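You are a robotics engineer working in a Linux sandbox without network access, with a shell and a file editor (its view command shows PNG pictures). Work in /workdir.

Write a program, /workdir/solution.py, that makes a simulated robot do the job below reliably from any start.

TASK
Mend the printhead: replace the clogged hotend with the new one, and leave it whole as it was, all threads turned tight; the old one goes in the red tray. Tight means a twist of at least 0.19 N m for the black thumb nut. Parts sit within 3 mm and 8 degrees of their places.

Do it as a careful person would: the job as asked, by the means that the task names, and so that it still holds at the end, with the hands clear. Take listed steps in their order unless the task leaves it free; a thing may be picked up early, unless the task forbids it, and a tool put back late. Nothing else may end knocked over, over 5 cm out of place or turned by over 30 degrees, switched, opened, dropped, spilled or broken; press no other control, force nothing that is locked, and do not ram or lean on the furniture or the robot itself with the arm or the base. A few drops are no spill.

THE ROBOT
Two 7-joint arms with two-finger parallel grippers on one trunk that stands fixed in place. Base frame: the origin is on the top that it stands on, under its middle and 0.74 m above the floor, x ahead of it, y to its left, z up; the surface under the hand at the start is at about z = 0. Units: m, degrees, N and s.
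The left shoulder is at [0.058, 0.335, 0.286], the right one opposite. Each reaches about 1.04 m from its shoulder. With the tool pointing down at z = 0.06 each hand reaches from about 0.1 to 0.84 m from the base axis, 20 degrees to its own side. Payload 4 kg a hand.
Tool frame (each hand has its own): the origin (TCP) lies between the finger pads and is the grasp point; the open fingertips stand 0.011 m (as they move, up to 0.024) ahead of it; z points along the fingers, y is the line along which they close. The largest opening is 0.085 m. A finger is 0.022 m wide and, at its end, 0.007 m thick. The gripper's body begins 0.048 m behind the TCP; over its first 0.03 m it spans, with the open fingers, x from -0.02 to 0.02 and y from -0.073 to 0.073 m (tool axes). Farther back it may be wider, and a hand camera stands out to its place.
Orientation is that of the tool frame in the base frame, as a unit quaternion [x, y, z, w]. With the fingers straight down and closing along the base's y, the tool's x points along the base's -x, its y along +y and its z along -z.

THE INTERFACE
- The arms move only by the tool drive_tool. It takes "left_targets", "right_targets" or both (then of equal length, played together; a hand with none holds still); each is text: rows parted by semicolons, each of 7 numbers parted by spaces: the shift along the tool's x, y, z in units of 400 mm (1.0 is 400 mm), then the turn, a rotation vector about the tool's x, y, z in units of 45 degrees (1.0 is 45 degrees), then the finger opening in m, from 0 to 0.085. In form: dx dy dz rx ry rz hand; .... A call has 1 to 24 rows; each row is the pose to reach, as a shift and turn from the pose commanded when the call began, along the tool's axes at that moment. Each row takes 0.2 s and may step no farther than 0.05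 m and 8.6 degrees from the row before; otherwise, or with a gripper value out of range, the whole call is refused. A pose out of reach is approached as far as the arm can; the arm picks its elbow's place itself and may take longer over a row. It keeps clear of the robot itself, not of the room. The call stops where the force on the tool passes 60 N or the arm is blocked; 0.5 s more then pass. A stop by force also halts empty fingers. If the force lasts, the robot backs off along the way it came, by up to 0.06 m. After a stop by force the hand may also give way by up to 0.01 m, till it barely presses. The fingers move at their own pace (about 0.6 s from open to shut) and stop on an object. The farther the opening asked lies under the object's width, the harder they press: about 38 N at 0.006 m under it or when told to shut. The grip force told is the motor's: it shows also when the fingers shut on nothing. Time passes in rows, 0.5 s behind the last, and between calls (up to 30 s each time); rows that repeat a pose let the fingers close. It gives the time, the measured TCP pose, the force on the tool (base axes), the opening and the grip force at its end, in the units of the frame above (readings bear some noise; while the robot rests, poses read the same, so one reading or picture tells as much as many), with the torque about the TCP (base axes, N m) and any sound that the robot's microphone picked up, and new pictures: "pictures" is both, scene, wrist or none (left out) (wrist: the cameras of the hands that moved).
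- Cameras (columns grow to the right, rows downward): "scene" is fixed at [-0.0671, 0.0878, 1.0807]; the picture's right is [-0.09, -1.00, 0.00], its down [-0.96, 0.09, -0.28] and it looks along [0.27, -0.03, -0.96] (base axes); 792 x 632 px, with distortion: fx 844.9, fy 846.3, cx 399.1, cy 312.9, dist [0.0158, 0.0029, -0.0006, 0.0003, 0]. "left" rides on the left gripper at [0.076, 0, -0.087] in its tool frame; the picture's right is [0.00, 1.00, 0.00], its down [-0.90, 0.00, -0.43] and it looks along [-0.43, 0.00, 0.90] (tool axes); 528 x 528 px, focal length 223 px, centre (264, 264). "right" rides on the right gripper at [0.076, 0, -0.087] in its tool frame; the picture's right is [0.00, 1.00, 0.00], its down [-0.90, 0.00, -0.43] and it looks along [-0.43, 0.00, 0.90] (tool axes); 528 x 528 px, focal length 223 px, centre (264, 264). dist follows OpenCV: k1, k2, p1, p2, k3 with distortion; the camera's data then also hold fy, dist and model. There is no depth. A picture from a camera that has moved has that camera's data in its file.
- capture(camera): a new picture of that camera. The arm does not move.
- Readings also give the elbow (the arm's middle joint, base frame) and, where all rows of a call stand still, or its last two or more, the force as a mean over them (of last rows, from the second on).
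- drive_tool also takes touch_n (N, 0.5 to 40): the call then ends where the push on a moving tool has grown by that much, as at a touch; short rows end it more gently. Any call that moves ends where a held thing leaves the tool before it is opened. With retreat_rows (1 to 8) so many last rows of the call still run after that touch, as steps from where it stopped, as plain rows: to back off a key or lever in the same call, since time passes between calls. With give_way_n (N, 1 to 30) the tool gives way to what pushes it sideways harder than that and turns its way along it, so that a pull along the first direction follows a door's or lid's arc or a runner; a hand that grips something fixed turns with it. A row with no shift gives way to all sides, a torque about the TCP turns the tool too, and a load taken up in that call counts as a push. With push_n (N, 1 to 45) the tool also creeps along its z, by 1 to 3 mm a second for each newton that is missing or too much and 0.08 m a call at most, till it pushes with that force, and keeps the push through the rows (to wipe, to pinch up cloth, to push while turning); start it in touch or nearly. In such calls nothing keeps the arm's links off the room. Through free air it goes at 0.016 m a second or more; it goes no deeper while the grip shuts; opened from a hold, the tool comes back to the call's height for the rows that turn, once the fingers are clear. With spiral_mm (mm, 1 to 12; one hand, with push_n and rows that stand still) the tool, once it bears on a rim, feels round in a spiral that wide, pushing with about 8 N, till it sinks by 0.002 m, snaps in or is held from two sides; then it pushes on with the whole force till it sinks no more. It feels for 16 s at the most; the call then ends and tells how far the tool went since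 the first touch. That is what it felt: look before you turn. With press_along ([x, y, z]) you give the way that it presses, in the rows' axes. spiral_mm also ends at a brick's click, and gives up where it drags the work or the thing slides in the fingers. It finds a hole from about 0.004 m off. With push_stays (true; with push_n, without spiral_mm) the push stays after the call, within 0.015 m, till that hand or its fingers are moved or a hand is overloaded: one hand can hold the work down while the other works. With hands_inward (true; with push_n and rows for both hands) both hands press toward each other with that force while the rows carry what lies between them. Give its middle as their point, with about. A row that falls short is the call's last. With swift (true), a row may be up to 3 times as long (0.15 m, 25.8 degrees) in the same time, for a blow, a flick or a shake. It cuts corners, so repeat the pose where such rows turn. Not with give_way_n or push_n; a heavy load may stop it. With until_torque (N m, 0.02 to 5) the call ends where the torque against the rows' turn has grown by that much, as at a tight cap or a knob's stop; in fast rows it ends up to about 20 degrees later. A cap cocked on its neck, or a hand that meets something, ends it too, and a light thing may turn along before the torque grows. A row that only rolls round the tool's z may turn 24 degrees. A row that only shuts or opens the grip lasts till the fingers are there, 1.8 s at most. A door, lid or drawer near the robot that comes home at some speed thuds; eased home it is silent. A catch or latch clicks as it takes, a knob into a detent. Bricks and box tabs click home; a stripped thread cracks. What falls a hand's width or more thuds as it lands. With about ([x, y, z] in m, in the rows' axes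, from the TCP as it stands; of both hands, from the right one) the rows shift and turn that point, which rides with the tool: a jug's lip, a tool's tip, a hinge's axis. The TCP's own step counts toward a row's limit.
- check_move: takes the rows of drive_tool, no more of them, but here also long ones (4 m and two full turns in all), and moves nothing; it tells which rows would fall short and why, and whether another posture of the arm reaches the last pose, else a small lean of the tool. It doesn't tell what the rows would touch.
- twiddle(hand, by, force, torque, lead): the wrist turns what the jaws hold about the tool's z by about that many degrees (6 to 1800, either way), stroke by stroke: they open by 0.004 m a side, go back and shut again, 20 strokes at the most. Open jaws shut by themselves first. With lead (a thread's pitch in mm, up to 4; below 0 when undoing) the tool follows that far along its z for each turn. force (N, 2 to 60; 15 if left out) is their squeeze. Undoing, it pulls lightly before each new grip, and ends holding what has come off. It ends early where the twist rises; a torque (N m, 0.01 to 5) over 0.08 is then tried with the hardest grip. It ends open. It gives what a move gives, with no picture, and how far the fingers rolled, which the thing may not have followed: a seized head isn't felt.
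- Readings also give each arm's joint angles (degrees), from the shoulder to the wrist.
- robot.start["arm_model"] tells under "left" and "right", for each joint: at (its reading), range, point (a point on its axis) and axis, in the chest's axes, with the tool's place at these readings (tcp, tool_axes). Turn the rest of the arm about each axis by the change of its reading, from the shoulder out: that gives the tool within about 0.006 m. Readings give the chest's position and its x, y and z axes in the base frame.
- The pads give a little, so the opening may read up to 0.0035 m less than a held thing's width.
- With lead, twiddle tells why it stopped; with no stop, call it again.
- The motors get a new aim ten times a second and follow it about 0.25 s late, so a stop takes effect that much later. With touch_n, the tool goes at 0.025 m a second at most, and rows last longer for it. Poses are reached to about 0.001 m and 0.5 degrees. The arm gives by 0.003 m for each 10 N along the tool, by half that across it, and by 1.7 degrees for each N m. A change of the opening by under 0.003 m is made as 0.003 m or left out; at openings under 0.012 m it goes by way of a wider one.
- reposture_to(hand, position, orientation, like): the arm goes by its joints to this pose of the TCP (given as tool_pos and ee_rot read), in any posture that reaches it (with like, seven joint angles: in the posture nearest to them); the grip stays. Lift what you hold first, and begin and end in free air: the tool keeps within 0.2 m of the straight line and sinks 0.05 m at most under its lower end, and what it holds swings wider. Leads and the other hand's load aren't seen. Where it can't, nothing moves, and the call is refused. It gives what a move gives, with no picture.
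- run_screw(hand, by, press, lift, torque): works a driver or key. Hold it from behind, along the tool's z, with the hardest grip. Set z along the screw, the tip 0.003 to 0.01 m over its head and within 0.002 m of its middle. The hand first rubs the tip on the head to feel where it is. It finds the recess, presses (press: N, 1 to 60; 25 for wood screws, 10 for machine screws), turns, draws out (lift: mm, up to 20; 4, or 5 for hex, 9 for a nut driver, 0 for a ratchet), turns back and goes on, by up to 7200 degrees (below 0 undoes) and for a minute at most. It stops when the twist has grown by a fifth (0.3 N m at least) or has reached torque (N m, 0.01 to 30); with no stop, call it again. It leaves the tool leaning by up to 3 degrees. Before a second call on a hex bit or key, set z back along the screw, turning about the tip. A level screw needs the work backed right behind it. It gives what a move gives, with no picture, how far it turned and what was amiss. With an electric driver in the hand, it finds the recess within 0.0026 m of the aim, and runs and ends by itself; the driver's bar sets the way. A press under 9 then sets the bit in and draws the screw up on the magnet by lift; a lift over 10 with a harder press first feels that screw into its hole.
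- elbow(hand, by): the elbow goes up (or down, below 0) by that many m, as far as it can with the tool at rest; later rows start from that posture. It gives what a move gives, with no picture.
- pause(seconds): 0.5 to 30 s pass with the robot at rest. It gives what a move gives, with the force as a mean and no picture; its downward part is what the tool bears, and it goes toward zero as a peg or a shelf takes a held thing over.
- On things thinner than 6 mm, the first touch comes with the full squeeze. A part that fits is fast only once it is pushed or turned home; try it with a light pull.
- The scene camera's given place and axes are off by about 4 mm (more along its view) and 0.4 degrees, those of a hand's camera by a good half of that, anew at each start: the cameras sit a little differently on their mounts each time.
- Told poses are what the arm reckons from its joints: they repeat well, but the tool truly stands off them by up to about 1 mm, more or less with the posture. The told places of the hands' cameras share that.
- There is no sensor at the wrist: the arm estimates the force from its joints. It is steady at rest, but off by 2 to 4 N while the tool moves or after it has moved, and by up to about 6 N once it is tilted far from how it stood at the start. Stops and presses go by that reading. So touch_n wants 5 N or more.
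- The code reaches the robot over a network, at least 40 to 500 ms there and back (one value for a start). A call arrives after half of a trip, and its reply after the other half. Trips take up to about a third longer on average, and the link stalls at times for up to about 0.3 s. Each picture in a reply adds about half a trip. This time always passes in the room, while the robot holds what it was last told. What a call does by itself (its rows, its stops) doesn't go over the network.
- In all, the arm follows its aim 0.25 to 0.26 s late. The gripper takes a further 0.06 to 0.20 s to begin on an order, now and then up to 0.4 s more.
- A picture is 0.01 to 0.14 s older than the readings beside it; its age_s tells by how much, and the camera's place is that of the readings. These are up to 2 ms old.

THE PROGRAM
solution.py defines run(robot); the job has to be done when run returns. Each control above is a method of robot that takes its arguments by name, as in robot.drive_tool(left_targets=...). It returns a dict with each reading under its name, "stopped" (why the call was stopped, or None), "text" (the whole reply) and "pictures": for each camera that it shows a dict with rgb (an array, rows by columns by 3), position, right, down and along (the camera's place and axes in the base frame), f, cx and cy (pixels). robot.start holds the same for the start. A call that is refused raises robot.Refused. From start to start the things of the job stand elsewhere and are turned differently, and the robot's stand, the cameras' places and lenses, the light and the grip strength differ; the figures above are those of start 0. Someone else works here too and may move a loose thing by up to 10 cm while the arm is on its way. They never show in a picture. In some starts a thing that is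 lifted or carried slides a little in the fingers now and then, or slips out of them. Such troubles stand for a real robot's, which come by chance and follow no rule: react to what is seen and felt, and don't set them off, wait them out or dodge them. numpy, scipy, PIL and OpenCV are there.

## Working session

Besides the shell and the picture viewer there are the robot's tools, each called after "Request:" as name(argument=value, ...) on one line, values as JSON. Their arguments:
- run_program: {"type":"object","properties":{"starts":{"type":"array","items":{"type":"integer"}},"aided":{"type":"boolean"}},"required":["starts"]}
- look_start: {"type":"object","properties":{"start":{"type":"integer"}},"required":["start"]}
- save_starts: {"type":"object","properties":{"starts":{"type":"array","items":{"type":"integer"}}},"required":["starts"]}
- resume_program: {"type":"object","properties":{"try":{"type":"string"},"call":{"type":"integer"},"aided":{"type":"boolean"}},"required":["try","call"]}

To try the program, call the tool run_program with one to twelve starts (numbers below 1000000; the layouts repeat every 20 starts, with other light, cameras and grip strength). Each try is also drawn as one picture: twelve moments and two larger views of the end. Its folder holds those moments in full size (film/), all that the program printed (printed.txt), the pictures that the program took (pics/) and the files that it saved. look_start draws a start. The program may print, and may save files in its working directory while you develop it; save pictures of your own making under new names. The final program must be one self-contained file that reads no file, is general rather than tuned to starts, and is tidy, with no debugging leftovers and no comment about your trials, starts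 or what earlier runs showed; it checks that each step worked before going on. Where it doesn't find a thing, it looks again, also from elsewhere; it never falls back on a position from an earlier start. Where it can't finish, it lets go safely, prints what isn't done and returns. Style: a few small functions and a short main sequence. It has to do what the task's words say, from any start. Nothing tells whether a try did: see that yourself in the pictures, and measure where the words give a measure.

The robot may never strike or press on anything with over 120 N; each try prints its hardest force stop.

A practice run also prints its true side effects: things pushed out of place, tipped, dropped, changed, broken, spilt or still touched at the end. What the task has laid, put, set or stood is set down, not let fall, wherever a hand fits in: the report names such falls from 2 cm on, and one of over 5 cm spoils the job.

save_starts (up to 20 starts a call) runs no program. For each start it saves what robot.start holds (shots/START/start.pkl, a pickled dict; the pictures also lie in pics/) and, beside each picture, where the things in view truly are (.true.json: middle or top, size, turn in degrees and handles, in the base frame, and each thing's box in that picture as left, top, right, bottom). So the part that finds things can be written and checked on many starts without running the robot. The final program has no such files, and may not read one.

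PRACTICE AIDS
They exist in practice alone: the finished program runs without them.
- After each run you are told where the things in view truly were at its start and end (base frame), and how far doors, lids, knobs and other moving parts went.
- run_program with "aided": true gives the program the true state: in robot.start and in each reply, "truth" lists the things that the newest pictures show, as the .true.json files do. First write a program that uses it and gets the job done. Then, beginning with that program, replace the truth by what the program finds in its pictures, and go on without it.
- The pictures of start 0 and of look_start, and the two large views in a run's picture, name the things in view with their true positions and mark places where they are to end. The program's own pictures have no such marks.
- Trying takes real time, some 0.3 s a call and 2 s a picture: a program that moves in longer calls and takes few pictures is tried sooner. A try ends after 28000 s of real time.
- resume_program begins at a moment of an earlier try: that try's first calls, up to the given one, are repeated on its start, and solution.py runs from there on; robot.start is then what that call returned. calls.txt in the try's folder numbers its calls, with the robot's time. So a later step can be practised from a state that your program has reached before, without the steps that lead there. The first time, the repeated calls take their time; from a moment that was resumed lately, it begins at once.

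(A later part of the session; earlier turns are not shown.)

```bash
cd /workdir && ls; ls tries 2>/dev/null | tail -8; cat dev/lg; cat dev/lj; cat src/z_dev.py; cat src/x_res.py src/x_r1.py src/x_r2.py src/x_flip.py; cat dev/mkres.py; cat dev/ed.py
```

```text
build.sh
dev
mont.py
pics
runs
shots
show_truth.py
solution.py
src
start0
v
#!/bin/sh
# lg run from to [pattern]
awk -v a=$2 -v b=$3 '$1>=a && $1<=b' /workdir/runs/$1/log.txt | grep -E "${4:-.}" | grep -v -E ' repo |   alt| plan_| release$| grasp | park$| line_up$' | sed -e 's/ j \[[^]]*\]//' -e 's/  */ /g' -e 's/stopped in row/@/' -e 's/(right hand)//' -e 's/(left hand)//' | cut -c1-170
#!/bin/sh
awk -v a=$2 -v b=$3 '$1>=a && $1<=b' /workdir/runs/$1/log.txt | grep -E "${4:-.}" | grep -v -E '   alt| plan_|hunt| repo ' | sed -e 's/  */ /g' -e 's/[a-z]* hand out of reach, approached as far as the arm can//' -e 's/(1 is at the shoulder)//' -e 's/hardest press of base, trunk or arm so far: [0-9]* N//' -e 's/stops so far: [0-9]*, the hardest at [0-9]* N//' -e 's/ F \[[^]]*\]//' -e 's/[a-z]* hand would fall short//' -e 's/the arm would meet//' -e 's/  */ /g' | uniq -f1 | cut -c1-160


# ======== development harness ========
import pickle, builtins, time as _time, traceback, os
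np.set_printoptions(suppress=True, precision=1, linewidth=200)
_T = {}
def LOG(*a):
    with open('log.txt', 'a') as f: builtins.print('%6.1f' % _T.get('t', 0), *a, file=f)
def print(*a, **k):
    LOG('PRINT', *a); builtins.print("%.0f" % _T.get("t", 0), *a, **k)
def P(p): return '(%.1f %.1f %.1f y%.0f t%.1f)' % (*p[:3, 3] * 1e3, np.degrees(np.arctan2(p[1, 0], p[0, 0])), min(tilt(p), 999))
_SN = {id(v): k for k, v in list(globals().items()) if isinstance(v, Shape)}
_TN = dict(COVER='fan cover', NUT='black thumb nut', OLD_HOTEND='clogged hotend', NEW_HOTEND='new hotend', TRAY='red tray')
def TR(shape, pose):
    c = [t for t in _T.get('truth') or [] if t['name'] == _TN.get(_SN[id(shape)]) and 'centre' in t]
    if not c: return ''
    t = min(c, key=lambda t: norm(t['centre'] - pose[:3, 3]))
    return 'TRUE %s y%d t%d' % (np.array(t['centre']) * 1e3, t['yaw'], t['tilt'])
class _Robot:
    def __init__(s, r): s.r, s.start, s.Refused, s.n = r, r.start, r.Refused, 0
    def __getattr__(s, name):
        def call(**kw):
            s.n += 1
            key = [k for k in kw if k.endswith('_targets')]
            if name == 'drive_tool' and len(kw) == 1 and _T.get('g', 0) > 15 and kw[key[0]].count(';') > 6 and _T['rng'].random() < DROP and _T.setdefault('drops', 0) < MAXDROP:
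                _T['drops'] += 1; rows = kw[key[0]].split(';'); k = _T['rng'].integers(3, len(rows)); w = float(rows[0].split()[-1])
                s.r.drive_tool(**{key[0]: ';'.join(rows[:k])}); s.r.drive_tool(**{key[0]: '0 0 0 0 0 0 %f' % min(w + .02, .085)})
                r = s.r.drive_tool(**{key[0]: '0 0 -0.05 0 0 0 %f; 0 0 -0.05 0 0 0 %f' % (min(w + .02, .085), w)}); s.n += 2; _T['t'] = r['t']; _T['g'] = 0
                r['stopped'] = 'practice drop'; LOG('   #%d PRACTICE DROP' % s.n, np.array(r[key[0][:-8] + '_tool_pos']) * 1e3); return r
            try: r = getattr(s.r, name)(**kw)
            except s.Refused as e: LOG('REFUSED', name, e); raise
            _T['t'] = r.get('t', _T.get('t', 0))
            if r.get('truth'): _T['truth'] = r['truth']
            if name == 'capture':
                for p in r['pictures'].values(): p['n'] = s.n
            elif name == 'check_move': LOG('   chk', r['text'][:150])
            else:
                h = kw.get('hand') or ('left' if 'left_targets' in kw else 'right')
                _T['g'] = r[h + '_grasp_force']
                ex = [l[:170] for l in r['text'].split('\n') if not l.startswith(('left_', 'right_', 'chest', 't:')) and 'joints allow' not in l]
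                ex = [l.replace('the force on the tool changed by as much as was asked', 'TOUCH').split('; the commanded')[0] for l in ex]
                LOG('   #%d' % s.n, name[:4], h[0], len(kw.get(h + '_targets', '').split(';')), *['%s=%s' % i for i in kw.items() if i[0] in ('touch_n', 'push_n', 'spiral_mm', 'by')],
                    np.array(r[h + '_tool_pos']) * 1e3, 'F', np.round(r[h + '_ft_force']).astype(int), 'w%.1f' % (r[h + '_grip_width'] * 1e3), 'g%.0f' % r[h + '_grasp_force'], 'j', np.round(r[h + '_joint angles']).astype(int), *ex)
            return r
        return call
_vi = View.__init__
def _view_init(s, picture, mount=np.eye(4), hand=None):
    _vi(s, picture, mount, hand); s.n = picture.get('n', 0)
    if s.n:
        w = round(2 * abs(hand[0].solids[0][1][:, 1]).min())
        with open('views.pkl', 'ab') as f: pickle.dump(dict(n=s.n, pic={k: v for k, v in picture.items() if k != 'rgb'}, mount=mount, w=w, tool=hand[1], truth=_T.get('truth')), f)
View.__init__ = _view_init
def _rec(kind, **d):
    with open('cases.pkl', 'ab') as f: pickle.dump(dict(kind=kind, t=_T.get('t', 0), **d), f)
_fit, _hunt = fit, hunt
def fit(shape, pose, views, others, slack, camera_slack=(0,) * 6):
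    r = _fit(shape, pose, views, others, slack, camera_slack)
    if np.max(slack) < 15: LOG('  fit', _SN[id(shape)], [v.n for v in views], P(pose), '->', P(r[0]), 'm%.2f' % r[1], TR(shape, r[0]))
    else: LOG('     alt', P(r[0]), 'm%.2f' % r[1])
    _rec('fit', shape=_SN[id(shape)], pose=pose, views=[v.n for v in views], others=_O(others), slack=slack, out=r)
    return r
def hunt(shape, views, others, region):
    r = _hunt(shape, views, others, region)
    LOG('  hunt', _SN[id(shape)], [v.n for v in views], P(r[0]), 's%.2f' % r[1], TR(shape, r[0]))
    _rec('hunt', shape=_SN[id(shape)], views=[v.n for v in views], others=_O(others), region=np.packbits(region), out=r)
    return r
_measure = measure
def measure(shape, pose, views, others):
    r = _measure(shape, pose, views, others)
    LOG('  measure', _SN[id(shape)], [v.n for v in views], P(r[0]), 'm%.2f' % r[1], TR(shape, r[0]))
    return r
def _O(others): return [(_SN.get(id(a), a.solids), b) for a, b in others]
def _trace(name):
    f = globals()[name]
    def g(*a, **k):
        LOG(name, *[x.name for x in a if isinstance(x, Part)]); t = _time.process_time(); r = f(*a, **k)
        if name == 'plan_grip': LOG('  grip w%d askew %.0f lean %.0f bite %s cpu %.1f' % (r[0].width, tilt(r[1] @ DOWN), tilt(a[1].pose @ r[1] @ DOWN), (inv(r[1]) @ r[0].frame)[:3, 3] * 1e3, _time.process_time() - t))
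        if name == 'plan_set_down': LOG('  down', P(r @ a[0].arm.hold), 'lean %.0f cpu %.1f' % (tilt(r @ DOWN), _time.process_time() - t))
        if name == 'plan_grip':
            b = a[0]
            with open('bench.pkl', 'ab') as h: pickle.dump(dict(t=_T.get('t', 0), part=b.parts.index(a[1]), k=k, room=np.int8(np.clip(b.room * 500, -127, 127)), parts=[(p.pose, p.known) for p in b.parts], sur=b.tall_things[0].solids, hand=b.arm.hand, aim=b.arm.aim, daring=b.failures, wall=b.wall), h)
        if name == 'attempt': LOG('  wall', a[0].wall[0] * 100, round(a[0].wall[1], 3))
        if name == 'attempt': cv2.imwrite('room.png', np.uint8(np.clip(128 + a[0].room * 600 + 40 * np.sign(a[0].room), 0, 255))[::-1, ::-1])
        return r
    globals()[name] = g
for _n in ('attempt', 'plan_grip', 'plan_set_down', 'grasp', 'release', 'park', 'line_up', 'take_off', 'scrap', 'put_on', 'screw_on'): _trace(_n)
_run = run
def run(robot):
    _T['rng'] = np.random.default_rng(sum(int(p['rgb'].sum()) for p in robot.start['pictures'].values()))
    try: MAIN(_Robot(robot))
    except Exception: LOG(traceback.format_exc()); builtins.print(traceback.format_exc()[-600:])
MAIN, DROP, MAXDROP = _run, 0, 5

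import base64, zlib
_B = pickle.loads(zlib.decompress(base64.b64decode(b'eJzMXXVcFUv7x7oWXsXCxO4ADERFHEFURFERQVAMBAUTaVvhYLfYja3X7uSoKLYYiImN3aJXMX4zuzOzs7N7DgeE9/7mj/f93MfDYfnu0/PE+NzztxiJZ0x0zek5gqPbgll5FsOzZHrugL6BwdFOeabnGBQ9Jnp67sBhw4ZETy85NGRIwIj6vfsNC/StPyRkcLB/38DAviOipxv3DvTtN2xoUHBgSL/g6HnR0/MIn4yenneoj/iRedFORlHR9jm8oydFu0TXdMrhdLeja46J0X75p+fxCR4R4It+Kqe/ZfSUyeIHck3PMTra2dm5/W94hP9xMgqO9p5iZ1E1h9GEzJ4IzcTJU6fPmDVn3vwFi5YsW7Fy9Zp16zdu/mfr9p279+w7cOjI0djjJ+NOnzl3/uLlhKvXb9y8fefe/QePHj999uLVm3fvP37+8i3tV848eQsYFzYpXrK4SWHjAnnz5MqZM2cuQitd1qxilWo1a9czb9CoSVN0mjVrbmNj07RJowbm9WrXrFalolnZ0uRHc/5K+/b1y5fUzx/fv3398nnK08ePHty/d/f2raQb169duXzx/Lkz8afiThyPPXrk0IF9e3bt2PbP5o3r161ZvXL50sUL58+bM2vm9KmTJ2oiMo3In5/IqElTphkG6RUC6cNHT54+e/7y9VsE6VcVTHP++iXRZJiKxxri2lwXpj/Tvn2DsEJQ37x68fzZ0yePHt5Pvnvn1k0R1AvnzsafjjsJQT18cP/e3Tu3b+VBnfEfgyqHdLleSK9dv5F0S4Q05dmLl6/eYEhVMVXnU+E0btzYCsGqimkuBGoa5NXUTx/evXn18sWzFAjqg+R7d26LoF66cP7sGSWoa2NWrVi2ZNECAdRpUyZF/WegipI/c/bc6PS5FEJ6k0D6/MWr12/effiUCiH9+UsFUwRp/oKFChctbspgSk5DCKxVExmmpsWLFi5UML8A6i/Eq4hR3715DVkVyz8GNeESkv/TcSe0xwTp1wXqRE3k/wNI0+VSJPjJD0RI37x9/0FQpj9/MbqTMhuCtIDx30WKlTAtU86sUpXqNevUs7CwMEfHwsLSEsLa2KpxA4t6dWpWr1LJrFwZ0xLFivxtXCC/qIwFpfr544f3byX5F0BNvHY14bIS1C2bNiDpF0CNnjt75vRpUyZPjIr8L1hVkvyFi5fqh1QyTyKk0Dx9wso0Vx7Kk4TZ8mBIixYvWapM+QqVq1avVad+/fr1xFO/vrmFgGoDi/p1alWvWrlC+TKlShYvikHNIypVCOonxKpE/gVQkxKvX0WW6mz8qZPETjGgLiegzpg2dfJ/Iv+ITQ2E9BprnrDFT/0iSD4UfMqThNkwxQSSkOhXrlajVt16devUqY1OnTp1Ia4Q1UYNLevXrVWjWmVB+EsUM8E/LCpVCGqqJP8CqIz5Z0FVGv/ZyFD9J/IfGcUq01Uxaw3SpdSJ+vpNgBQJfkHMkyKzFSxQQKCIkJavgES/dp3atWrVFE+tWrUhrOYWDRpaIoUKhb9CeQpqQVH+BfPPyH8KY/6vJly6cA7bKVVQo+cil0qU//8tpBEaUfINg/Q2Y56IE4UhhYKPARRxKWRsbIwppaA2rVi5ao1atWvVrFG9ejV0qlevUROiKrAqVKi1alSFjFquTCnywxhUwfoT+RdBJeafBVXF+C9cEA1ZVZD//zWokYKBYiR/w6YteiGVzJMI6U/RZRI1p8CTCNSiRQqjI1AwpNVrIkSrVa0inqrVEKp16tY3t4TCDxlVAhX+sKhUIaOy8s+Y/1tJidj51wXqYmT95wryD5Xq/xJUkU1FyTcI0oeMeRKdqJwSpMUFABEuxYsVNTExKVpMpJhByYfatEb1qlUqV65UEZ1KlStXqVodsi6Uf0uBUatB6TfDPywoVYFRJfkXQSXmnwVVzfgvXwpZVZD//zmoojZFbCpJ/rYdu/RCKpknrErzMMYIAliuTGnTkiWKo1OipEARIK1Zo1pVCGgFM/FUgLBWhVQBVHMGVPTDxUyInyq6/xRU0fw/SL6LnX9doK5C1n+xIP9CnPo/BBUafcymouTrgvSqkktF8yTIPWvfIYBm5cqWLmVqWrJkSVPTUgIFQlq9ZvVqVSpDRMuXK4tOufIQ1cqIjkC1EKRfBBX9MPVT8wju/08KKjb/LKiqxj8G+alLF4ve//8WVOibMmxKJX/v/oOH9Qk+a54QkxL7LmjOShXNypctU6Y0OmXKlC0PKRhSHf8iA1X4iOSn5hXiMQKqaP6fPX38kEZUqqBuWL8Wsqog//97UEXfFGlTxKaC5OuA9JaSS4l5KiC37+rcWENiQgU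HI1DN64mgoh9mXKoCVP4Z8//sKYmoVI3/ls2bBFZdJXr//2NQBQsFfVNo9AmbEsk/pj2hxzx9Zs0TjJ6ofUcgqWlNVlnympYBVVC5kp9ayLggkX9q/oXk3xN9oG77Zwtk1XVrY1bLQf3fxKmChYIhlGj0EZsKkq8O6QMFl0rmSWbfVaw74ympeAQSqMg1ULhUeWXu/3vq/Ksb/107dyCXapMg/ytXyDlVk/2oRmLRh74pNPqETbHkn4o/q8c8pbHmCUZPDNcpvVDWo+c9VwbU+nXrcOiL8k9iKpr8k4GqSKfsElh1kxhSSWkqGKdCVs3u6B+LvmihoG8qalNB8imkak7UF5rcy8+EnxQeRbQkukmMRMsirAqMoVK4VMKnMahS8k9m/Nl0yuGDB/bvhS7Vjm1QqypARSmVbI7+IzTY6guiD31TaPQxm4qSf+GScFGibp5yysxTacaK1+WiehwjsZZH5ikQUOtbWDB+quhSIa6m2b9faYzzL4IqT6ccO3L40MED+/bu3rVDyvwTUGGcmu3Zv0jNxEmTpwpWH4s+9E2xNkVsSiBVc6J+Ssk9JvzE/Fa/Hpt9QkoSizPjIVGPlgNV7lKJ2pe4qjkZP5V6VGw6BUr/UYgqYtVdOzlQo+ehlEr2Zv8iIqMmTp4ybfoMbPUF0YcWas8+pE0hm4qSnyhclKiap7xy81RRiooszGmWVDTmVPKpJ68EtUatOuhH60suFfYSSPaPWn8K6iNZOgUy6onjCNVDB/dLmX+aUJ0fnd3ZPyT3k6dOmzETJU4XLVmGrL4g+tA3hUYfsymGVMWJykV0KWuecPTesIGlJc7mU6cTSz6NOHWAamHJuFTYm8UKQw6q4FHJ0ylnT5+Kg6jGQgVw8AAH6lIUp2Zz9g/J/RR0+zx7zjzR4Y9Zu2ETDEsF0Y89DrUpZFNB8u8KFyXPFFyan9GlFBSUZWrYuFGjhsKNEyPJkuSLmREeVCFvBaXf0pK4VCTqKiXlqVlQBUZljD+S/niEKmLVw4d4UJctze7sH5Z7yKRzo+cvQFk+UZ0KVl+wUPFnMZveTeYFP40iUhgn9yTzVN8CQmrVxKpx48aNGsiDeEnyUQZPDVSBURtYYpeKZAewAyYDFXpUkFHZdMrVyxcvnEcX1FABaJnrFJz7W7lieTZn/xCkSO4FJl24aMlSIYhC6nQXUqdY9KE2hWwKJV8sjXjLOVECHsXl5qm+RQMIqXXTptZNGjfkkk2M5P9K40Cl9wBIc1gil6o2zWKVU+HUL58/sOkU0Uu9hFCV1VJQUFGeKnuzf5FIlSK5n4su9BcvWbZ8hZCSwp4UsvpY9KE2hWz69JmaEyWgIepSxjw1bNzEuplN86ZWjRrwSVFJ8n+mKUEV76sQozZsYEHlv7L0QiRQBS+VTadARr129YqAKq2lYHN/69etzebsH4EUyT1iUojoqtVr1oqY7t0vqtOz56EjlZgEtenDxym42iRV7kQJUivpUgJp02Y2Ns0QmyqS91Ty0759Y0GV7lUFjdqwEZH/GtWlV0JBFbzUVCad8iAZadTr19AFNVNLwYC6cUM2Z/8EwUeqFMk9YlIB0XXrhcAUmSjkScUjTK8lItGH2vQFrTaROVFI7rEupebJCnJpC4lN5ZdMRPK/ff0qA1W8/6caFZo4Uf5rSQaOgJo3D59OefwQadSkpBuJTC2FLPeH8lRq2b8sM1Qil84UC3kWL0VlJzFrIKIbN22WYXrhElKnd+4Jov/6rVhtkiZ3ogQvSNKlGFJbm2bWhE25y1CqDxn3gdSpYI2KGLVxY1H+61ATJ4JK6n7SmHQK1KgoQ3X71s0ktpaCAXX7tmzO/lHBF2qjoNwLYi8g+s9WXZi+fP3ug1htgs0TdaKg3GNdis0T5FJboViPsqn80h7bbYbpUe0K0aiEUZtArwGxKgkYBFBJKYYQ+BPjLwj/vXv37t5BqOJaClnuD+Wp1LJ/WWaoJMHH5WarEJMiRLdu275j5079mFLzRJ0o6VIJYtpIgLSlIPrSnb2suCQXidk/01ILRqMS098IemPQxbUkIYMAKvbFxMCfGP/XLxGmDx7cT06Wl1JKoO7ZrSf7lwXij0ujmAq+mLXrNmyEPIoQ3bV7z950+BSxaUGKKdKmjOxDUJs2h5hi0WdqS6QiKJJbkuoriUalpSpI+K2trRpDrWpOPVzx1eCaITGdQjFF5+EDtpRSyv0dPLBfZ/YvS2pUVUp3odxvQjUSIqL79h/Qz6fYQJFMXWnGRolWX1CnTfgaKKlYD3vstA6YalSmpMqiAfyepjBwaEg4Vf5usAYhmKLz5LGslFICFeWp9GT//hxU1TrTTYhJEaIQ0IMHDx0+rJdPxcy+aKOgd8r4UoIiRIwK1alKrZ6UVhaMC/OFeRWlfxD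Tps2bWVuxoVh5eXAr6VPhpMhLKWlCVchTKbJ/y2U1qn8k/eqlu1CT7tgJeRQieujwkSNHjx3Tbfexw0+KTopLPj+x2FCjcvXkjG2h1x9vmS9UK1FtBDFtyodiEsNTDQLt/osXL1++fCErpWRA1caqZv+yDFSdpbs7du3eu09A9OixWK32+HF9/in1+QWlWpwL1iEYumr0sXnCVTpvqEbVUfIvsikX3SrY9OXLV6/RkZVSSgnVOF3ZP6lG9Y+kX3fp7i7EpBjR4ydOnoyLU4+jyI0+LuIrxJh/yWI3ba6z70FgLlxNKn4hNf0qbRRU8qX7KSWbvnr95u27d+/eMqWUDKjxerJ/WQKqvtLd/QcPQUQRoHFxp06fjo+P1xXvEydVUKqFuOLS+qKV0tNLAplLiNPRF4rSrwtTKvmy20GOTYVCbXSYUkrmNvWsvuwf6aX4A+nXW7p78PCRY7EI0VMQzzNn0VHkpWQFvHkwqvIiaGyldGMqMBdiqWdYnejGlJV85nawgIxNxULtz7JSSgnUCzqzf3JQM82oekt3DyMmFRA9c/bc+fPnL6Cjkj/9hD3/nIJS5Yv1a2NG1YepeJP87Dk1ezowtWaTMPJSX4lNxczOly9MKSVbSqUv+4d7KbD0Z45R0yvd1Z44CRGFgF64cPESPmyeHzdE4Aj116+cbAG/LK600tGfQ/gUaVNoWt4wYYRaC5U8CSPdDtJk33tq6L4pblMFUHVm/2Sg/oH0p1e6eyLuVPwZiOjFS5cvJyRcwUd+H0UzKWmCUpUsNo0rRXdKX2+eWJz3+vWbt4zXr4IpG93Kbwclf196HsVtKmpO0Zf928BIf2azKfpKd3G5GWRShGjClatXr0knMYmt4Cd88S2NNkRJcaXkTum2+2JxHrTUQg8QiU5V/FM+uqV3BDkZ0Seszt2m4uYUZfbvMA+qJP2ZANWA0t2z5y9ARCGe1xMTbzBHut9/SfUXsv8MHFwCRE9vnlicBw01VM2pbBaFj6NE0Zd3+Mhb0d68ohGz/DYVN6foyf5tk6R/YabzfumU7uJys0sJVyCgN5KSbsqPWIBGjD+ys6mMu66SANHZm4ezyZ/JV/z8JVcgNN6XRF/Wica0TCJHiqgP2W0qbk5RZv/4ll9R+jOdojKsdBcyKUT05q3bt++w5/ZtgVPJTZ/IZF9kcSWXAFGL99nenC8Sq8u7J+lrkYs+81aY1l7Jc5BuU6XmFD3ZPyr9q/4kRZVu6S6u4EtEiN65e09+7t5LTialKELc8p7+MeqCq8hLsaAiVFiVzDtkgvrgvoDVHrQFnUlA5qI+K21O4bN/XMuvIP1chjpDoBpcupt067YIIHvuw/9+iHKUYiM0MtpMXKlmYBT5U+bSU5BeueugDBzUE1vkjoCEt1ICUsp1k+YU3dk/LP1sc2pm4ilDSndxBd9dAiBzHj589PiJkKZ8Cp31Fy9fMlKnKwhS6c0jWWlycspuYOUBro7EFlvVL2GaJ29eeX3ayxdc9o9r+RWk/w9TVBko3U1+IAGIz5PHj5+mpDwjicpnUlypMwHSRO3alNyekCMLxeSJGN2JLQSpGqay+jSUppJn/+Q1qvvZPko2njIcVANLd3EFHwMgzfeK7IkTlcJwCf0JEGvl9T695ZNOXvkNLOPh6nVwFbIPmZ0FFUEuy/7xNapQ+nWlqAwGNSJDpbsSgBBCDOMLnKZEj4oDS72YqpSh0HhdOnxqS0ps63VwSXTPYCqrT0OQy7N/8hpVgVHVsikZARWpU4NKd3EFHwWQwojTlMKjIhv1Lh3Zb6bI0dM+kgLS4VOw0gWMPgeXXhWwia0CMv/3I5v942tUjx/TmaLKAKiCOs1A6S4BEEKIYSRpyg9CXMkEljpsVPOmVvKyPtpHgmr5yVG7KhDLg/Q5uDS6f8/Kirw3XZb9k9eoxp3QkU3JGKgoiELq1IDSXcmvl44Qngvh02cxrvyAh0vovkyy4S7opD6SwuxRudIS2FR58cr4Yti9/8hGHgWMWf/3K5P942tUuckUmQUVmShRnRpcuisCCCEkMIph/hccV8oDS5VLTxtyQ8eAKtaRo94ockREFVev1s2UBQKMLya696l8hMw2p7DZP3mN6nkdKaqMgiqYKJQ5Nah0l+ZJBAgpjGI6CseVzHAJ9ct5VIbGg4rqyHEPHzkCoooSgabNm+t2cLF7LzwIfgrxIdiqDKof3nI1qtxkisyDKpqoOaKJMrR0Vzxfv0nhuRD8fGMCS7YsT55DadYC1aFZsaAKdeS415QcU4yoopTFRreDK7j35EHSGFlhqod+SY3U8hrVKzpSVBkHlZh90USlX7pL8s7oySUYhfQ+iSvlwyUUub7mLQAPqlBHTnqiySkjIsqXXLGFgXJQhZ7enPRByFMgWWFG02D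9gJSurEb1etaBSs3+EglTvaW75H4EPthPCUZ0DfVLFlhyZc7MFb8taNmCBZXUkeNuaXLKiYhK8yYEycdVbGoObiEyB1DxFMWk+yra88vXqN5Qqfrj7/wNBJXBVDT76Zbu4ns8YeDeLwZHKa7khkvIikchp7Vs1UoGKq4jp93SZkzXNEK0JikJFiBtZWuj6uBCr6EQ6ZPmnqJocWk0TV5yacXXqN7UkffLBKh6MVUv3RXvm4XBkDllOMoDS7W2EVH07ewZUHEdudQtTQ7umibze3BJMLAjjKrwxahOVXkK3EeNggqSvWZrVEk4pTbuI+OgGowpU7or6Kk8/MnLBZYq7U1iaV8r+9YMqLiOnOmWriLrmiZzpgik9qI25kCFvlhx2iet8hR4NA0KKgowLb9i7R9XS/XHoGYY01/i4FI2NCd/gTywVLbh4RJUu9ZtGFBxHbnULU1OdYKoMA9N6FiBkm/fWmBUpS9Gu6oLqj2F0EctB< truncated 19754 characters >ttuZV4dpSnidnrWsF9hqNAIuPjL7S47uUz2n9+NfYaTNGgHG2bvs3nHOV8hLLa3/qW2Yk8NGaL/+0RMrznHF3G2C9YSRob5c/suUgKc+Tv2jEnb8bjQLmcY/8pjWX8jxOF7Z2eqodBYq3OeKcVFDK80yfeOvk4Y6jQeqsOv5tDnSk9Esgj/Xc26OBdl5yo+TuUp6nSJrFP34DxoCpC+cYhX5rR+kue3tWbPl5DHBd2vpCoSVtKD162OToEhPGggorvy5c10zK8yTW2pPvdaFx4FXM5n4t7rSidNMn90efWDIODOx4uNfmr7ZSnu1yVPiFYuPBb9dKX25ZN6P0jv8s3dXEczxY1HPSjPwjG0v5tyk7X8esGg/q+ryp2vSwBaXP7B9f/e9n48GUpPXhV/6tQek77O/1GVFvAuh28alz3y/lKP1KxU9LngRNAFOT0rq3/JKL0j/+zJfY6dAEcPnVtVf2RjmpP1b0jlnhw0YRYH5Sl0X90spSesMDjRyrt40AMXd7LncZVYPSXee3j5wzIwIc699u/4jRFpQeEtjn6I9rEaBi70cV2jdvTOnzO4V+HVAmEsxzHz25zPemlL6/7nTLa30iwe9OJT+8PGBL6Tfzxwyy3RAJmlS9+c+9w1Ke59+U/es2vYkEfhWrPXQo25rSS8ddvF+8kQasKBdYYtvINpTebPXj0uNHasD1UrGOJW9LeZ4eY791faXVgDwljMeObepE6aN7FJ7pljcKtDTx2JWyqCOlL7euduZ4xygwvND6FOd/pTzP0RLNc9aLjgLXNCNm3KnThdLd/qnX5nerYNB/y/2mrjN60/iuh8m5oCtmwaBlLVPnTpN70fiuT2j/1WvSgoDpBmfv9pFeNL7rfyfn5ZCbQeBd1YmhDmN70vhuIFj5o+3eIHAm5uhUMKIHje8C1jWvXWZuEFhVMXVF82BPGt+FFLjp/nootPsr6u62GuZB47uRw4KjjjkFgS7lfOItB3an8d3Y60V2z64ZBGouWXqnrq87je8im2594J0nCBiVuvauRh83Gt9NWeH4d+NHgeDm/AK5q/ToRuO7GblSmueNDQQ7i9mVMnNzpfHdPL8I/1tLA8HkOSPqlu7SlcZ3Cy+aLdwSHgj6Ft4JindwofHd8gaH48Z0CwTWM567Fm7bhcZ3MQvdP3ZqEAhMClb0L2DXmcZ3G358qlC5cCC4arL9e4GRzjS++6fv7I6fXw0HEYXMquQI6EDjux2n6446fQbGg/lnOH31bU/ju311zm5ctA7Gg7l/BL3p0Y7Gd4dm+94YGDEczDYatOxxlzY0vtOm5sjdovdwYPfjVtyttq1pfHfKc4VlYRsYD35t9+ZyCzsa352Lbdb7YanhIObT/hKnGwIa312umjR9d2oAWJPccXR4Vxsa312fEnQo6moA+OtGnYs+La1pfHf7beHn7tsDQP+L+c261GlE47vkrv+UqD09AJyOeza0hakFje8eH2hn/8MvADiETxvX9a+aNL57Vv5pwCWHAFDy0ky77kcq0Phu7ZFKLh9bQ7+3VYcqYxfXpvZu8+RdZb0rRIFtEVWNhua0ovSdrvZPr3zTAO8nMW/LHbCl9P0Vr29rdV0DjNfMfvt0n+Q3Hn3tE75zmwakXLvse9RE8g9PHkhtVWmKBmhzF74XPVjK+53VTCw4p58GXCpTo/a+fpK/l9DZNNHIVgOa7T79tNIcyd9LLLdxRUApDdjo1H/1jGOSX3f3ubXfg4+RoMSTPF7fXkn+28M9Zy07X4wEEaPXlfItLflpz8d7psVCvfSuuMP1hDaSP/a2w6s484hI4LX1ySybYMnv+lxq9MyVPSPBOQeN08bVkt/1/Ylx98JNIkG5d3NyTX0m+Vc5di6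vNM4kEnQ93Pdhy1+SH5V3TP1Xb19FgCmTLGNTi0t+USHH2D29TkeA2K45lm+pI/k/xUp0HntpVQT4WuHKyL52kv8zpvOxYp71NaDY5BVmPiO6inHWHn+w2GjQqZhyGtBjjEOc43h8T7rMD+zdYRr2qoAGxAS+9jef1E38vGYAuNInrmajb5Hg5YB5hUvMxHHW4P7gbZHht0c/iwSWXs32fo92F7/H1RcUOF5++qnESBDu8tDzwdLu4vfY+IAaw8+1+DsO+lFtJxudjvEQP1+1H7CvFPbObVckyNvCfP2WTfie1Ngb9L5SZfXKVZGgU4MbTnN29BDpn/uA0RMSXJ7PjAQLaoz5ELq/pxgXH+gNFlqOyW05JhIkl6u6sOcxL9Af0Sd7gT0Pa+0bMSgSVCt63sbuVC+R3r0HSJhzY8AJj0gwNG/goxoXeov0mh7gTavI0gXbRQLPscZxE/37iHmAf91A/o/m57taRYJf/95f8O01pp9xBdVi7o5eVjUSxATt9h8cgO9DF7mAVi5T6j8tGgnavJ1oc/9TX/H7/TqDXjmtHtTLAfH08yzsEuYt3jMGdACjdj2aE/ouAsx8XO9R3HdvMY9RpB1Y6D3LPvZeBGjQK8feJmP7gUuIvsMe7C5qk5r3QgRIvHl90uYcPmBNIUhfZQsun3i+vvOhCBDedaNn+SgfsBrRHzQGrwPnd1+8MQKUuzSq3ux8vsAW6QFQG+SrYlfg0YIIoG3XySjXdF8QbYX0gwk4++Ko76gWGhB9yzZHMvx7Nm5scvTFVn8w5oL/4b/aa8C94dUH70/uAmZ/Wd/k6BQ/YLm9hMlcNw2oUeDvpNlVu4BRrUvumu07ADydc7x/eSi/ATGprQYO7Ax85kbV9WnVHywJHnJk4zANCAo55DGpTyfQ6cHn9U3K+wJn99JFG43WgL/WTzFv9rojsK7vU6ngt34gV7NTA2Ina8DiG93zvAnrAKqMvrY0+bo32F9u+NH28zWgTt6ad1bmcgIFz9mV3LWjLxj0u1yxG6s14FiTrztcZjmCL6a7ZkdN7wMqPDrj1xfqny5+pyfmKdsOxJ6Hn0/oBa7HBR97je7HF83veWB9GzBvQKWCHpN7gskbKhYPj9eA8LM+DQY1cBDfL/AENlMv+OeC+i3/94b5zI7Zg2Yrkz+v/+oO3g8Oj535QAOW1c6VnOBoBwo1P/qi4/ZuYF2nqiXKvNEAix5Xd8OIEzy8sTT5c/+uwKNBwsB1UH9qTO2LDTlhC/YEjry21KwLKFRitNbiryiwNfzhsau3mgOT8vD5/+kITnytUfJI0SiQcGvcQOsP1uCg67CR18o6gtDb1wa1hfr532ZmJVfkswJ9ptf1qTStNah9dNzxq3WiQLllR47nqtgQFJ4McfvcEtxfWce0l3UUaPXTc4h/EwvQ62tH+EVWYF5E0uAXUP9fOfLRcsXy2qDHxdnwhdUB7XwjTwR3iQJlxplP8b9QFXx0L+hxxq4omHkk2Mo/MQysXepx22uCt5bon6WuC862mxoGhl6e8mPDwL6Uvv71/p41W4aBJrkOmX3s2ofSd2tuvcv7ORTkHHp9QvjIXpQeWy4t4tnGUDA/sdFp4449Kf38nnIl471CQY0W8wusruBJ6UkdbDetLxoKDq5NdW780Z3SnzzpbTMxPgR0NHabdzauG6W/Hz3hsu/oEHA/aF+S18KulP6z+BpvB8sQEHinZLmP/l0oPf/WuNSqKcGgwMS3WuMRzpRe0iFlcu6lwcCi23bHxmbtKb3SvbzlnnQKBq5VA656nXSg9PohtbafzB0MRn6y6DHRrxWlNyvkZLfmYBCwi3oc71W2GaW3WTc4MQL6dROr+N7a5mtJ6S4tZvp5VwkCOyMvJv7uXYnSeyduT2t1MxA8Hz6u199HFtC806AhV2ZWmhEILHLVfXI4tBK1F7ZPth603hgCQpqM9Zx011VL7EVY67zlz2lCQD27pD2rE7tqib3YsbbP+B59Q0BKB4vCRy5h/w3aixe5Dz1+3SIErHCf4n8jvouW2ItKvsXaji0TAty8H518r+2sJfbC49TgzYW/BgOz26E2JYM7aYm9mFvtdKHV14LBzHc1P7Tv31FL7MX5qArDG+wIBkZ57qwbB+M+Yi9ypYRfPzk9GAwvM8NzT3tHLbEXNm2uNunmHwwemrcs/MKmrZbYi5D1dZamOASDrg4fTpY3d9ASe7Htr6hfYZWDwUnPNeEuley1xF6k9E/um/93EGgY0K3epGKttMReVIhvcmrJnSDQoWDhuLCCtlpiL9xrzKlZ90AQqG8VVO/hu6ZaYi9mT3o57Wh0EDDpm7Sg/fXGWmIvzj6zf+c8PAh8mtbcaM8BSy2xFznaLXd50DEIbB7S8lqzZnW0xF403fhl7/DaQWD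IybzrC+WqoiX2IjBf59K58gaB7g1WfdAuLKEl9uIfv02jox8HgrFhJ3suWfc5ltiLJ2dyPqimDQTF3oye+GzKX9RelKvV037/skCQ4/zW8s67y1J70W3K3vXtRgSCk7P+trlepDq1FzdKbvUadToEfHp6L6zQ0W5aYi/A3dz5594PAZs7fjFuFOamJfZiw+qeezb+GwL67v07xtPSXUvshcmAPb1jTUKBafkaTSa8ctcSexFe17jgjdqh4JKm5YUN67prib149KHfvtf2oUDz2r3vpd4eWmIv2u8/3DcX1A/NXQO+fC7tqSX2YvfoYoXKhIaCj4cnTyt73VNL7EVZu0EHLGaFgo1VVle0m9lDS+yFJu/Jfm2h/uk17eBev3Y9tcRevL5QpnCv46GgxKcr7Wfl9NISe9FtbuCh4Nuh4Lzny/t7j3hpib046n7Od9qnUBB5ImfI3dBeWmIvqpevbBJjHAaa1S5bIJdlby2xFzMfjThyoFoYeDen4cpar3prib34uuHKgMu2YeDqj2plNrr00RJ70WdIrWIp7mFgm8Uun8Pb+2iJvTjTYMKxHwFhYIqP7fZLxn21xF5Y/nvTvxjUz76Lzn176N9XS+zF4qMWJWqvCQMtL7i1Tj3dV0vsRc7IyVpwJAyUNXo8M19Vby2xF4PaPRjkDvX/l4bDbpWF+p/Yi2uFrE2HvoXPOSCtinmyt5bYi00Xv633aRUOmj7af+K8VrIXLydVK9v8Ujiou2bt3g81JXpduy6zTHqMABV85mw0nSPZkaE/Rud6/mwEMKk2dmmLb5Id2bFvY9ix4JFQHwyc2a+vRP8QcP1VdI5R4E3H7TmLzetN6Q3rGPUZNHMUuH558vNe/SS7E/y0zvVWZUeDA128L21u6EXp+1a6tyu1cTRYca35ni+5JHv0r0fkkbeNxoDIbiWW2F2X7FGz4tstTh0fA/yT3o6budaD0kdfur12qfNY0MnjjO/t4O6UfnTyX6UD74wFje6sdqruINkvI/sGM9r5jQOlvUZZBpZwo/RWP71yVEgdB34lu5oee+pK6cfvxB36DsaDJ33q/8y/T7Jrjw7c/uw7aTw49yjv424TXSg914L39a9cHA+2+zw8s9pNsndVg/7ytyk+AcxPObTtTfXOlO7QudyaDZ4TwKeEmrWC3nak9P71GtwrunoCOHr9zucCs5wofVKBdqZjn00Ak2/O1MaYO1L6xmdeXV7UiwCud1tNb5bQhtLPxAVNcw2OAGYPPrtfDWhN6S9WTzkVC/3bV483VBloYkfpBcat/F0b+tUDL+9NzuXTktLr9NzbdEHbSPDjRtnQhuske+rU9HxQDhhHzEmeUKhfSmNKH1zy4dbB1yNBjZRna+fWkOzsjE9fniWV0YCwO0vDNVdqUvr2BOPK9n1hHJp42Tl+gxmlX95auee2DRrg+exy94IeeSn93VTrBaXfaoDRgd9J75r9pHbZxM85QdMIxteXByz66ViG2uW5+N6nNXfvcx3f++TXce8TkkX3Pj103PvM/h/f+/j+j+59mvxH9z5HMnjv80HHvY9xNt/72Pw/v/exNzG162EUCoyDbCtWPOMq+o1gINCct9v3f83df3zNhR7H8TUaq9wQkh8lKT9udok1Jr7fXbWvSKylEdfaGGc122LzI8aGTd2OH9WUFFlJJQ8qtMXyHSLKj6iQVeZHJoopXCy638855/1d9/34uLf7u/df5/E6Z9v59d3c++35OO2nO3/3T10bkjIn1u0bc1Pb1Gw0xtw9+uSxQs99bg81587/etEYs/jsRzuqdY5xe8/zG+qu7DDWXPDYwsI+oX3d7l1xMu/JkrFmrXOVkRHLe7t9a2rTyoTe48w9Py0N2R7by+21W9+d1mnvOPPloMSdw071cHvMwYyDvxv+mJlSvf78i/nRbn9m3oK4b3503p81NyU/G36n2z+L2/Lx6uzx5mVXjQ8P2xXl9gZ1zxpP15pgzr1hULD3+25uj9ty0wrP3Alm+5brnl8dFun2uXl9Whkts8yNYa3aH0sLd3upOf7F+iuyzAdvn7Gp0dvt3N60clHt78yJ5pfjj9j5h1q6ffDKnVPXbZ1oNmmQ/FX51iZuL0i7eHbOg5PMvZ7g0fe8Ws3tB1q3GZFWPskc+uDWbbfHBJvodX9YXNE8Mts8PmNb6Fc3NXF7h+0lbWZkZ5tWp8YPzJzZ0u2xS3YNPbcx25yZ/9o1c/LauT3jie/mD62VY57xRk3w3BXu9tnDgr/YHptjJuaWHupUPdLt73ZveE2XuTnm5qzM3qHru7l9d7Ow3ovKcsxGq2uUflcS5fazF7pPq9NyshlTeP/V/Zrd6fbrSgesnTBispm3vKD7+5Oi3R5ZlFZZvnyyWbzs+Jib9/Vw+8DZueGx5ye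bJ9/ssmR6t15uHz/yhbQ15hSz9euPl52e19vtL/Z5+43W06aYAxd+Xm/whT5uf//WDw/mb51i9uj7VIshYTFu3xf6VdOgelPNIdsKu107+D63v7N91cEpc6aYyy60CvtkXtV/z/P8ibRey1+bYlrBIfNbtK3qL9S+u2hP/XRzz0u77KwLwSXoD/ddPi2iY7p5tLjnoXb517p92KFZER1ezzXfWrVz1VWvVv13QfdWj34psTDX3L/eO3fl+qrzKZdHno6PCM8w3zydNXNSWNX500/Hxf/h2dgMs+uZ/XHHajzk9gbjGw4JmTHZrBvyXnLx1qrfAwUPDBixKi7X7Fa2teP2g1X/O/fRzon9nxo+0vxq6OKdD99a9f9vP15xMOXc+TFmSU7U5qKrhrj3P/Vs+arwiKlmWq2Pe508XfW8Ne94Wc2K9zLNhu/EtD0f3899P7NPCQqMfQo6+xR09ino7FPQ2aegs09BZ5+Czj4FnX0KOvsUdPYp6OxT0NmnoLNPQWefgs4+BZ19Cjr7FHT2KejsU9DZp6CzT0Fnn4LOPgWdfQo6+xR09ino7FPQ2aegs09BZ5+Czj4FnX0KOvsUdPYp6OxT0NmnoLNPQWefgs4+BZ19Cjr7FHT2KejsU9DZp6CzT0Fnn4LOPgWdfQo6+xR09ino7FPQ2aegs09BZ5+Czj4FnX0KOvsUdPYp6OxT0NmnoLNPQWefgs4+BZ19Cjr7FHT2KejsU9DZp6CzT0Fnn4Ku+RSZ5lNkmk+RaT5FpvkUmeZTZJpPkWk+Rab5FJnmU2SaT5FpPkWm+RSZ5lNkmk+RaT5FpvkUmeZTZJpPkWk+Rab5FJnmU2SaT5FpPkWm+RSZ5lNkmk+RaT5FpvkUmeZTZJpPkWk+Rab5FJnmU2SaT5FpPkWm+RSZ5lNkmk+RaT5FpvkUmeZTZOxT0NmnoLNPQWefgs4+BZ19Cjr7FHT2KejsU9DZp6CzT3GfZ/Ip6OxT0NmnoLNPQWefgs4+BZ19Cjr7FHT2KejsU9DZp6CzT0Fnn4LOPgWdfQo6+xR09ino7FPQ2aegaz5Fxj7F7eRT0NmnoLNPQWefgs4+BZ19Cjr7FHT2KejsU9DZp6CzT0Fnn4LOPgWdfQo6+xR09ino7FPQ2aegs09BZ5+Czj4FnX0KOvsUdPYp6OxT0NmnoLNPQWefgs4+BZ19CrrmU2SaT5FpPkWm+RSZ5lNkmk+RaT5FpvkUmXaewvd8KucpZJpP8b0uik+RaecpZNp5Cpl2nkKmnaeQaT5Fpp2nkGnnKWTaeQqZ5lNk2nkKmXaeQqadp5Bp5ylkmk+RaecpZJpPkWk+Raadp5Bp5ylk2nkKmeZTZNp5Cpl2nkKmnaeQaecpZNp5Cpl2nkKm+RSZ5lNkmk+RaT5Fxj4FnX0KOvsUdPYp6OxT0NmnoLNPQWefgs4+BZ19ivu6kE9xn3/yKejsU9znk3wKOvsUdPYp6OxT0NmnoLNPQWefgs4+BZ19Cjr7FHT2KejsU9DZp6CzT0Fnn4LOPgWdfQo6+xR09ino7FPQ2aegs09BZ5+Czj4FnX0KOvsUdPYp6OxT0NmnoLNPQWef4v5c8ino7FPQ2aegs09BZ5/ivi7kU9DZp6CzT0Fnn4LOPgWdfQo6+xR09inu808+BZ19Cjr7FHT2KejsU9DZp6CzT0Fnn4LOPgWdfQo6+xR09ino7FPQ2aegs09BZ5+CrvkUmeZTZJpPkWk+Rab5FJnmU2SaT5FpPkWm+RSZ5lNkmk+RaT5FpvkUmeZTZJpPkWk+Rab5FJnmU2SaT5GxT0Fnn4LOPgWdfYr7PJBPQWefgs4+BZ19Cjr7FHT2KejsU9DZp6CzT0Fnn4LOPgWdfQo6+xR09ino7FPcx0U+BZ19Cjr7FHT2KejsU9DZp6CzT0Fnn4LOPgWdfQo6+xR09ino7FPQ2aegs09BZ5+Czj4FnX0KOvsUdPYp6OxT0NmnoLNPQWefgs4+BZ19Cjr7FHT2KeiaT5FpPkWm+RSZ5lNkmk+RaT5FpvkUmeZTfK+X4lNkmk+RaT5FpvkUmeZTZJpPkWk+Rab5FJnmU2SaT5FpPkXGPgWdfQo6+xR09inu80A+BZ19Cjr7FHT2KejsU9DZp6CzT0Fnn4LOPgWdfQo6+xR09ino7FPQ2aegs09BZ5+Czj4FnX0KOvsUdPYp6OxT0NmnoLNPQWefgs4+BZ19Cjr7FHT2KejsU9DZp6CzT3GfH/Ip6OxT0NmnoLNPQWefgs4+BZ19Cjr7FHT2KejsU9DZp6CzT0HXfIpM8ykyzafINJ8i03yKTPMpMs2nyDSfItN8ikzzKTLNp8g0nyLTfIpvik+RaT5FpvkUmeZTZJpPkWk+Rab5FJnmU2SaT5FpPkWm+RSZ5lNkmk+RaT5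FpvkUmeZTZJpPkWk+Rab5FJnmU2SaT5FpPkWm+RSZ5lNk/+p5n4GXOO8z63983kfzKbL/9HmfiP/TeZ/if/K8z8lLnPe56r983ueO3/h5H/Yp6OxT0NmnoLNPQWefgs4+BZ19Cjr7FHT2KejsU9DZp6CzT0Fnn4LOPgWdfQo6+xR09ino7FPQ2aegs09BZ5+Czj4FnX0KOvsUdPYp6OxT0NmnoLNPQWefgs4+BZ19Cjr7FHT2KejsU9A1nyLTfIpM8ykyzafI2Kegs09BZ5+Czj4FXfMpMs2nyDSfItN8iox9Cjr7FHT/56xk5HsGeS8fmTzck5HvrZaQPOLvflTtmin9Pj98x3oj9PuXp/7w8gnjkZovXTm+U2bx8KyQ2rUOb3d74Hb2D4/kHfp0ZEHxlsq4u3//aLERMqheh1sWFbgfUH3R/4m/dl6T5eWRV7zzqz6q1hsyNGFkcurw/F5B3upjElJSlHtcLdd3fxs2K1gafNniw8aROq0PRTxX9QnEvo+8bcWf1+25SfnU65pHu10o7zGtzAh8+LU3NGHkiPgRaUOTUvKz5MNyU5KGZfguBSdkyIeDW8bF/dbSeo/tt8zm6a/svqLro5ZpfNRVLlpm3Ce+n2+V1PPfEcuM9V3T1SpJXNLq9LqZg5KcVyMhdXiSfCv5biVJZYFbBi4k+Wp8dqAGLiRd+rZ4J1hmYrN/dNuSwN9pywxcuMRtnXuZnpacmoF7aSwtijmWe32RZXx+vVy6wbJLUpp7Qj+bneS/eufj29IjK52rx7SfuaF6joVXwn91UYOKkOlFq52rtww5GdVskGV8NPvb/W89scB/dcna+zfnVqQ5Vw+e37jm3GDL2Outf8+c+Br+qz9d+/6rdV4ss4zShcY3m5vWt4zd2R1HbNjV2X/1FyOtuzqdCLeMfUGe0ieXPOp8m7MLZrUtqxW4etTR5cMXnLOMrysnzvr5uRaWsTF73t0xkxc7D7J6wtjkUXiMuMtVF+yKXz6IgqhmA0saRVjGicr6K51vSo/xg4mtWlw5tpplj76+z+j4PUud2z173/t33F7Hd7W9L+XJ7rNzQizj2JrRm1Z07m8ZK1/oWmNTr8H+rz66o/Da/geucx7Epl5/cp4ky95ytKc8Cf6vLou5bluN+HTnq/PW3eLcfcs2E3vvPPnGT/6vbnT7gWNNurd1a9U9T/KGjEpJHprke5RP+JfkrZYxJD3/Es9Owb1dtoa/3j/JG5qRlpYSnzA2yX2G8F0tu/sbbdr1uy3BsgM/2X8vUQ33dr/2Xmbid5RzoHkW+t7V0X0GyQFjmbdl+Y8ge4fvsOvhHFN1/Aeg8Z7vs8LmWma/noED8KEDvgtJnkW/7ePLs4yPLFs/st5yntAJjfc6Vw86v+SLI93oXec7MjL/Ytk7Xzsx7522v7OMzU9E9Nr4WkXgTRk748feDzew7G2r53x4YHKU84L/ee97pwesCBxZPW/qXHLsuGW/K2/J2omWsSct+c7hnZr6r95T9/Liy15JtezpWXaPSR8/7Rx4+7oMfbDJksDV1/heb8v2lmWeuXDjz85RLa9rZbnz8IoueVAZvzyo7MOPXT3r2dXPW8bhjUY958f97cOzt5RXW1b4bW3nwtSVXzq3sOzjA3qeqthzV+Cr86NH5ez+0vlqeWr+ONAy+j+TUfzwxPOBq+fEh5zJj3Yu5KQ5vxu8zjFnTPj+Kc+owNWzG7Z5vt0a+eqa7W/5dpxld/C/gf1Xx+I93jPwvnXveZJn7S+OJs96/7Mhv7FCnFfCG/huxltR8lK8nuTZwMePgW+JH+J/QvkHucV/Ne5Q1VdXHT+Z3pARaZmpGaN+8UfrUn/pf8WfReffApuj7YU//nzCaDBg/cibuzxgmHl5TT/5LNkOiu4bPenGKKN038XIBT0esMd0W3juJ+d2O36o12LL4r520K7chcsK+xrdU0vmHdmRbOyIXPvKuuK+xh2db8065dwuqGiCp/S21u7fan2BfwsEfiv8e4/k53GeYudfIUa9qfvvNewwo8/h4lNhdbs6jyQzOO5MR7tx1rLs45PD7PUXP1h33LndmumzD7ycn24E9byy7JtWPex7P7uxuFbzrsbmu56qMS0/3S54d+KLcrugCxPjx50Z8Kv+VZOZGfZXfcITWg==')))
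def resumed(robot, hand):
    robot.start.setdefault('arm_model', _B['arm_model']); _T['t'] = robot.start['t']
    LOG(robot.start['text']); b = Bench(robot)
    b.room, b.wall, b.jig.shape = _B['room'] / 500, _B['wall'], JIG
    b.tall_things = [Shape(_B['sur'][-1], spacing=50)]
    for p, (q, k) in zip(b.parts, _B['parts']): p.pose, p.known = q, True
    for a in b.arms: a.mount = _B['mounts'].get(a.hand); a.opening = round(min(85, a.read('grip_width') / MM))
    if hand == 'left': b.arm, b.idle = b.idle, b.arm
    return b
def put(p, x, y, z, yaw): p.pose = frame((x, y, z)) @ spin(yaw)
def MAIN(robot):
    b = resumed(robot, 'right')
    put(b.nuts[0], .22, .21, .007, 0); put(b.nuts[1], .251, .109, .007, 0); put(b.old, .136, -.063, .015, 179); b.new.pose = b.seat(b.new)
    put(b.cover, .247, .3, .02, -120); b.cover.known = False
    print(attempt(b, put_on, b.cover, 50 * MM)); stand_down(b)
def MAIN(robot):
    print(*[l[:260] for l in robot.start['text'].split('\n') if not re.match('chest|.*_(ee|wrist)', l)], sep='\n')
def MAIN(robot):
    bench = Bench(robot); rng = _T['rng']
    def toss(bench, part):
        fetch(bench, part); arm = bench.arm
        spots = nearest(bench.easy_ground(0.58) & (bench.room > 0.11), np.array([.3, 0, 0])); spot = spots[bench.gaps(spots + (0, 0, .005)) > 0.09][0]
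        pose = tool(spot + (0, 0, 0.05 + part.shape.radius), split(arm.aim @ DOWN)[0])
        bench.travel(pose)
        for _ in range(5):
            lean = (pose @ arm.hold)[:3, :3] @ part.shape.tumbles * rng.choice([-1, 1]) * rng.uniform(30, 45)
            p2 = frame(pose[:3, 3], lean) @ frame(-pose[:3, 3]) @ pose
            if arm.can_take(p2): break
        bench.travel(p2)
        arm.held = None; arm.set_opening(85); LOG('PRACTICE TOSS')
    steps = [(survey,), (measure_printhead,), (take_off, bench.nuts[0]), (take_off, bench.nuts[1]), (take_off, bench.cover), *[(toss, bench.cover)] * 4, (scrap, bench.old), *[(toss, bench.new)] * 3,
             (put_on, bench.new, 15 * MM), (put_on, bench.cover, 50 * MM)]
    while steps and attempt(bench, *steps[0]): steps.pop(0)
    print(len(steps), 'left')
# mkres.py RUN_WITH_BENCH TIME LAYOUT 'body'
from replay import *
import base64,zlib
r=Run(sys.argv[1]); B=[b for b in loadall(r.dir+'/bench.pkl') if b['t']<float(sys.argv[2])][-1]
st=pickle.load(open(f'/workdir/shots/{sys.argv[3]}/start.pkl','rb')); B['arm_model']=st['arm_model']
fs=[p for p in sorted(glob.glob(r.dir+'/pics/*.png')) if '/000_' not in p]
B['mounts']={f.split('_')[-1][:-4]:r.meta[n]['mount'] for f,n in zip(fs,sorted(r.meta))}
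open('/workdir/src/x_res.py','w').write('''
import base64, zlib
_B = pickle.loads(zlib.decompress(base64.b64decode(%r)))
def resumed(robot, hand):
    robot.start.setdefault('arm_model', _B['arm_model']); _T['t'] = robot.start['t']
    LOG(robot.start['text']); b = Bench(robot)
    b.room, b.wall, b.jig.shape = _B['room'] / 500, _B['wall'], JIG
    b.tall_things = [Shape(_B['sur'][-1], spacing=50)]
    for p, (q, k) in zip(b.parts, _B['parts']): p.pose, p.known = q, True
    for a in b.arms: a.mount = _B['mounts'].get(a.hand); a.opening = round(min(85, a.read('grip_width') / MM))
    if hand == 'left': b.arm, b.idle = b.idle, b.arm
    return b
def put(p, x, y, z, yaw): p.pose = frame((x, y, z)) @ spin(yaw)
''' % base64.b64encode(zlib.compress(pickle.dumps(B))))
def edit(path,*pairs):
    s=open(path).read()
    for a,b in zip(pairs[::2],pairs[1::2]):
        assert s.count(a)==1,(s.count(a),a)
        s=s.replace(a,b)
    open(path,'w').write(s)
def between(path,a,b,new):
    s=open(path).read(); i=s.index(a); j=s.index(b,i) if b else len(s)
    open(path,'w').write(s[:i]+new+s[j:])
A,B,Z='/workdir/src/a_see.py','/workdir/src/b_do.py','/workdir/src/z_dev.py'
```

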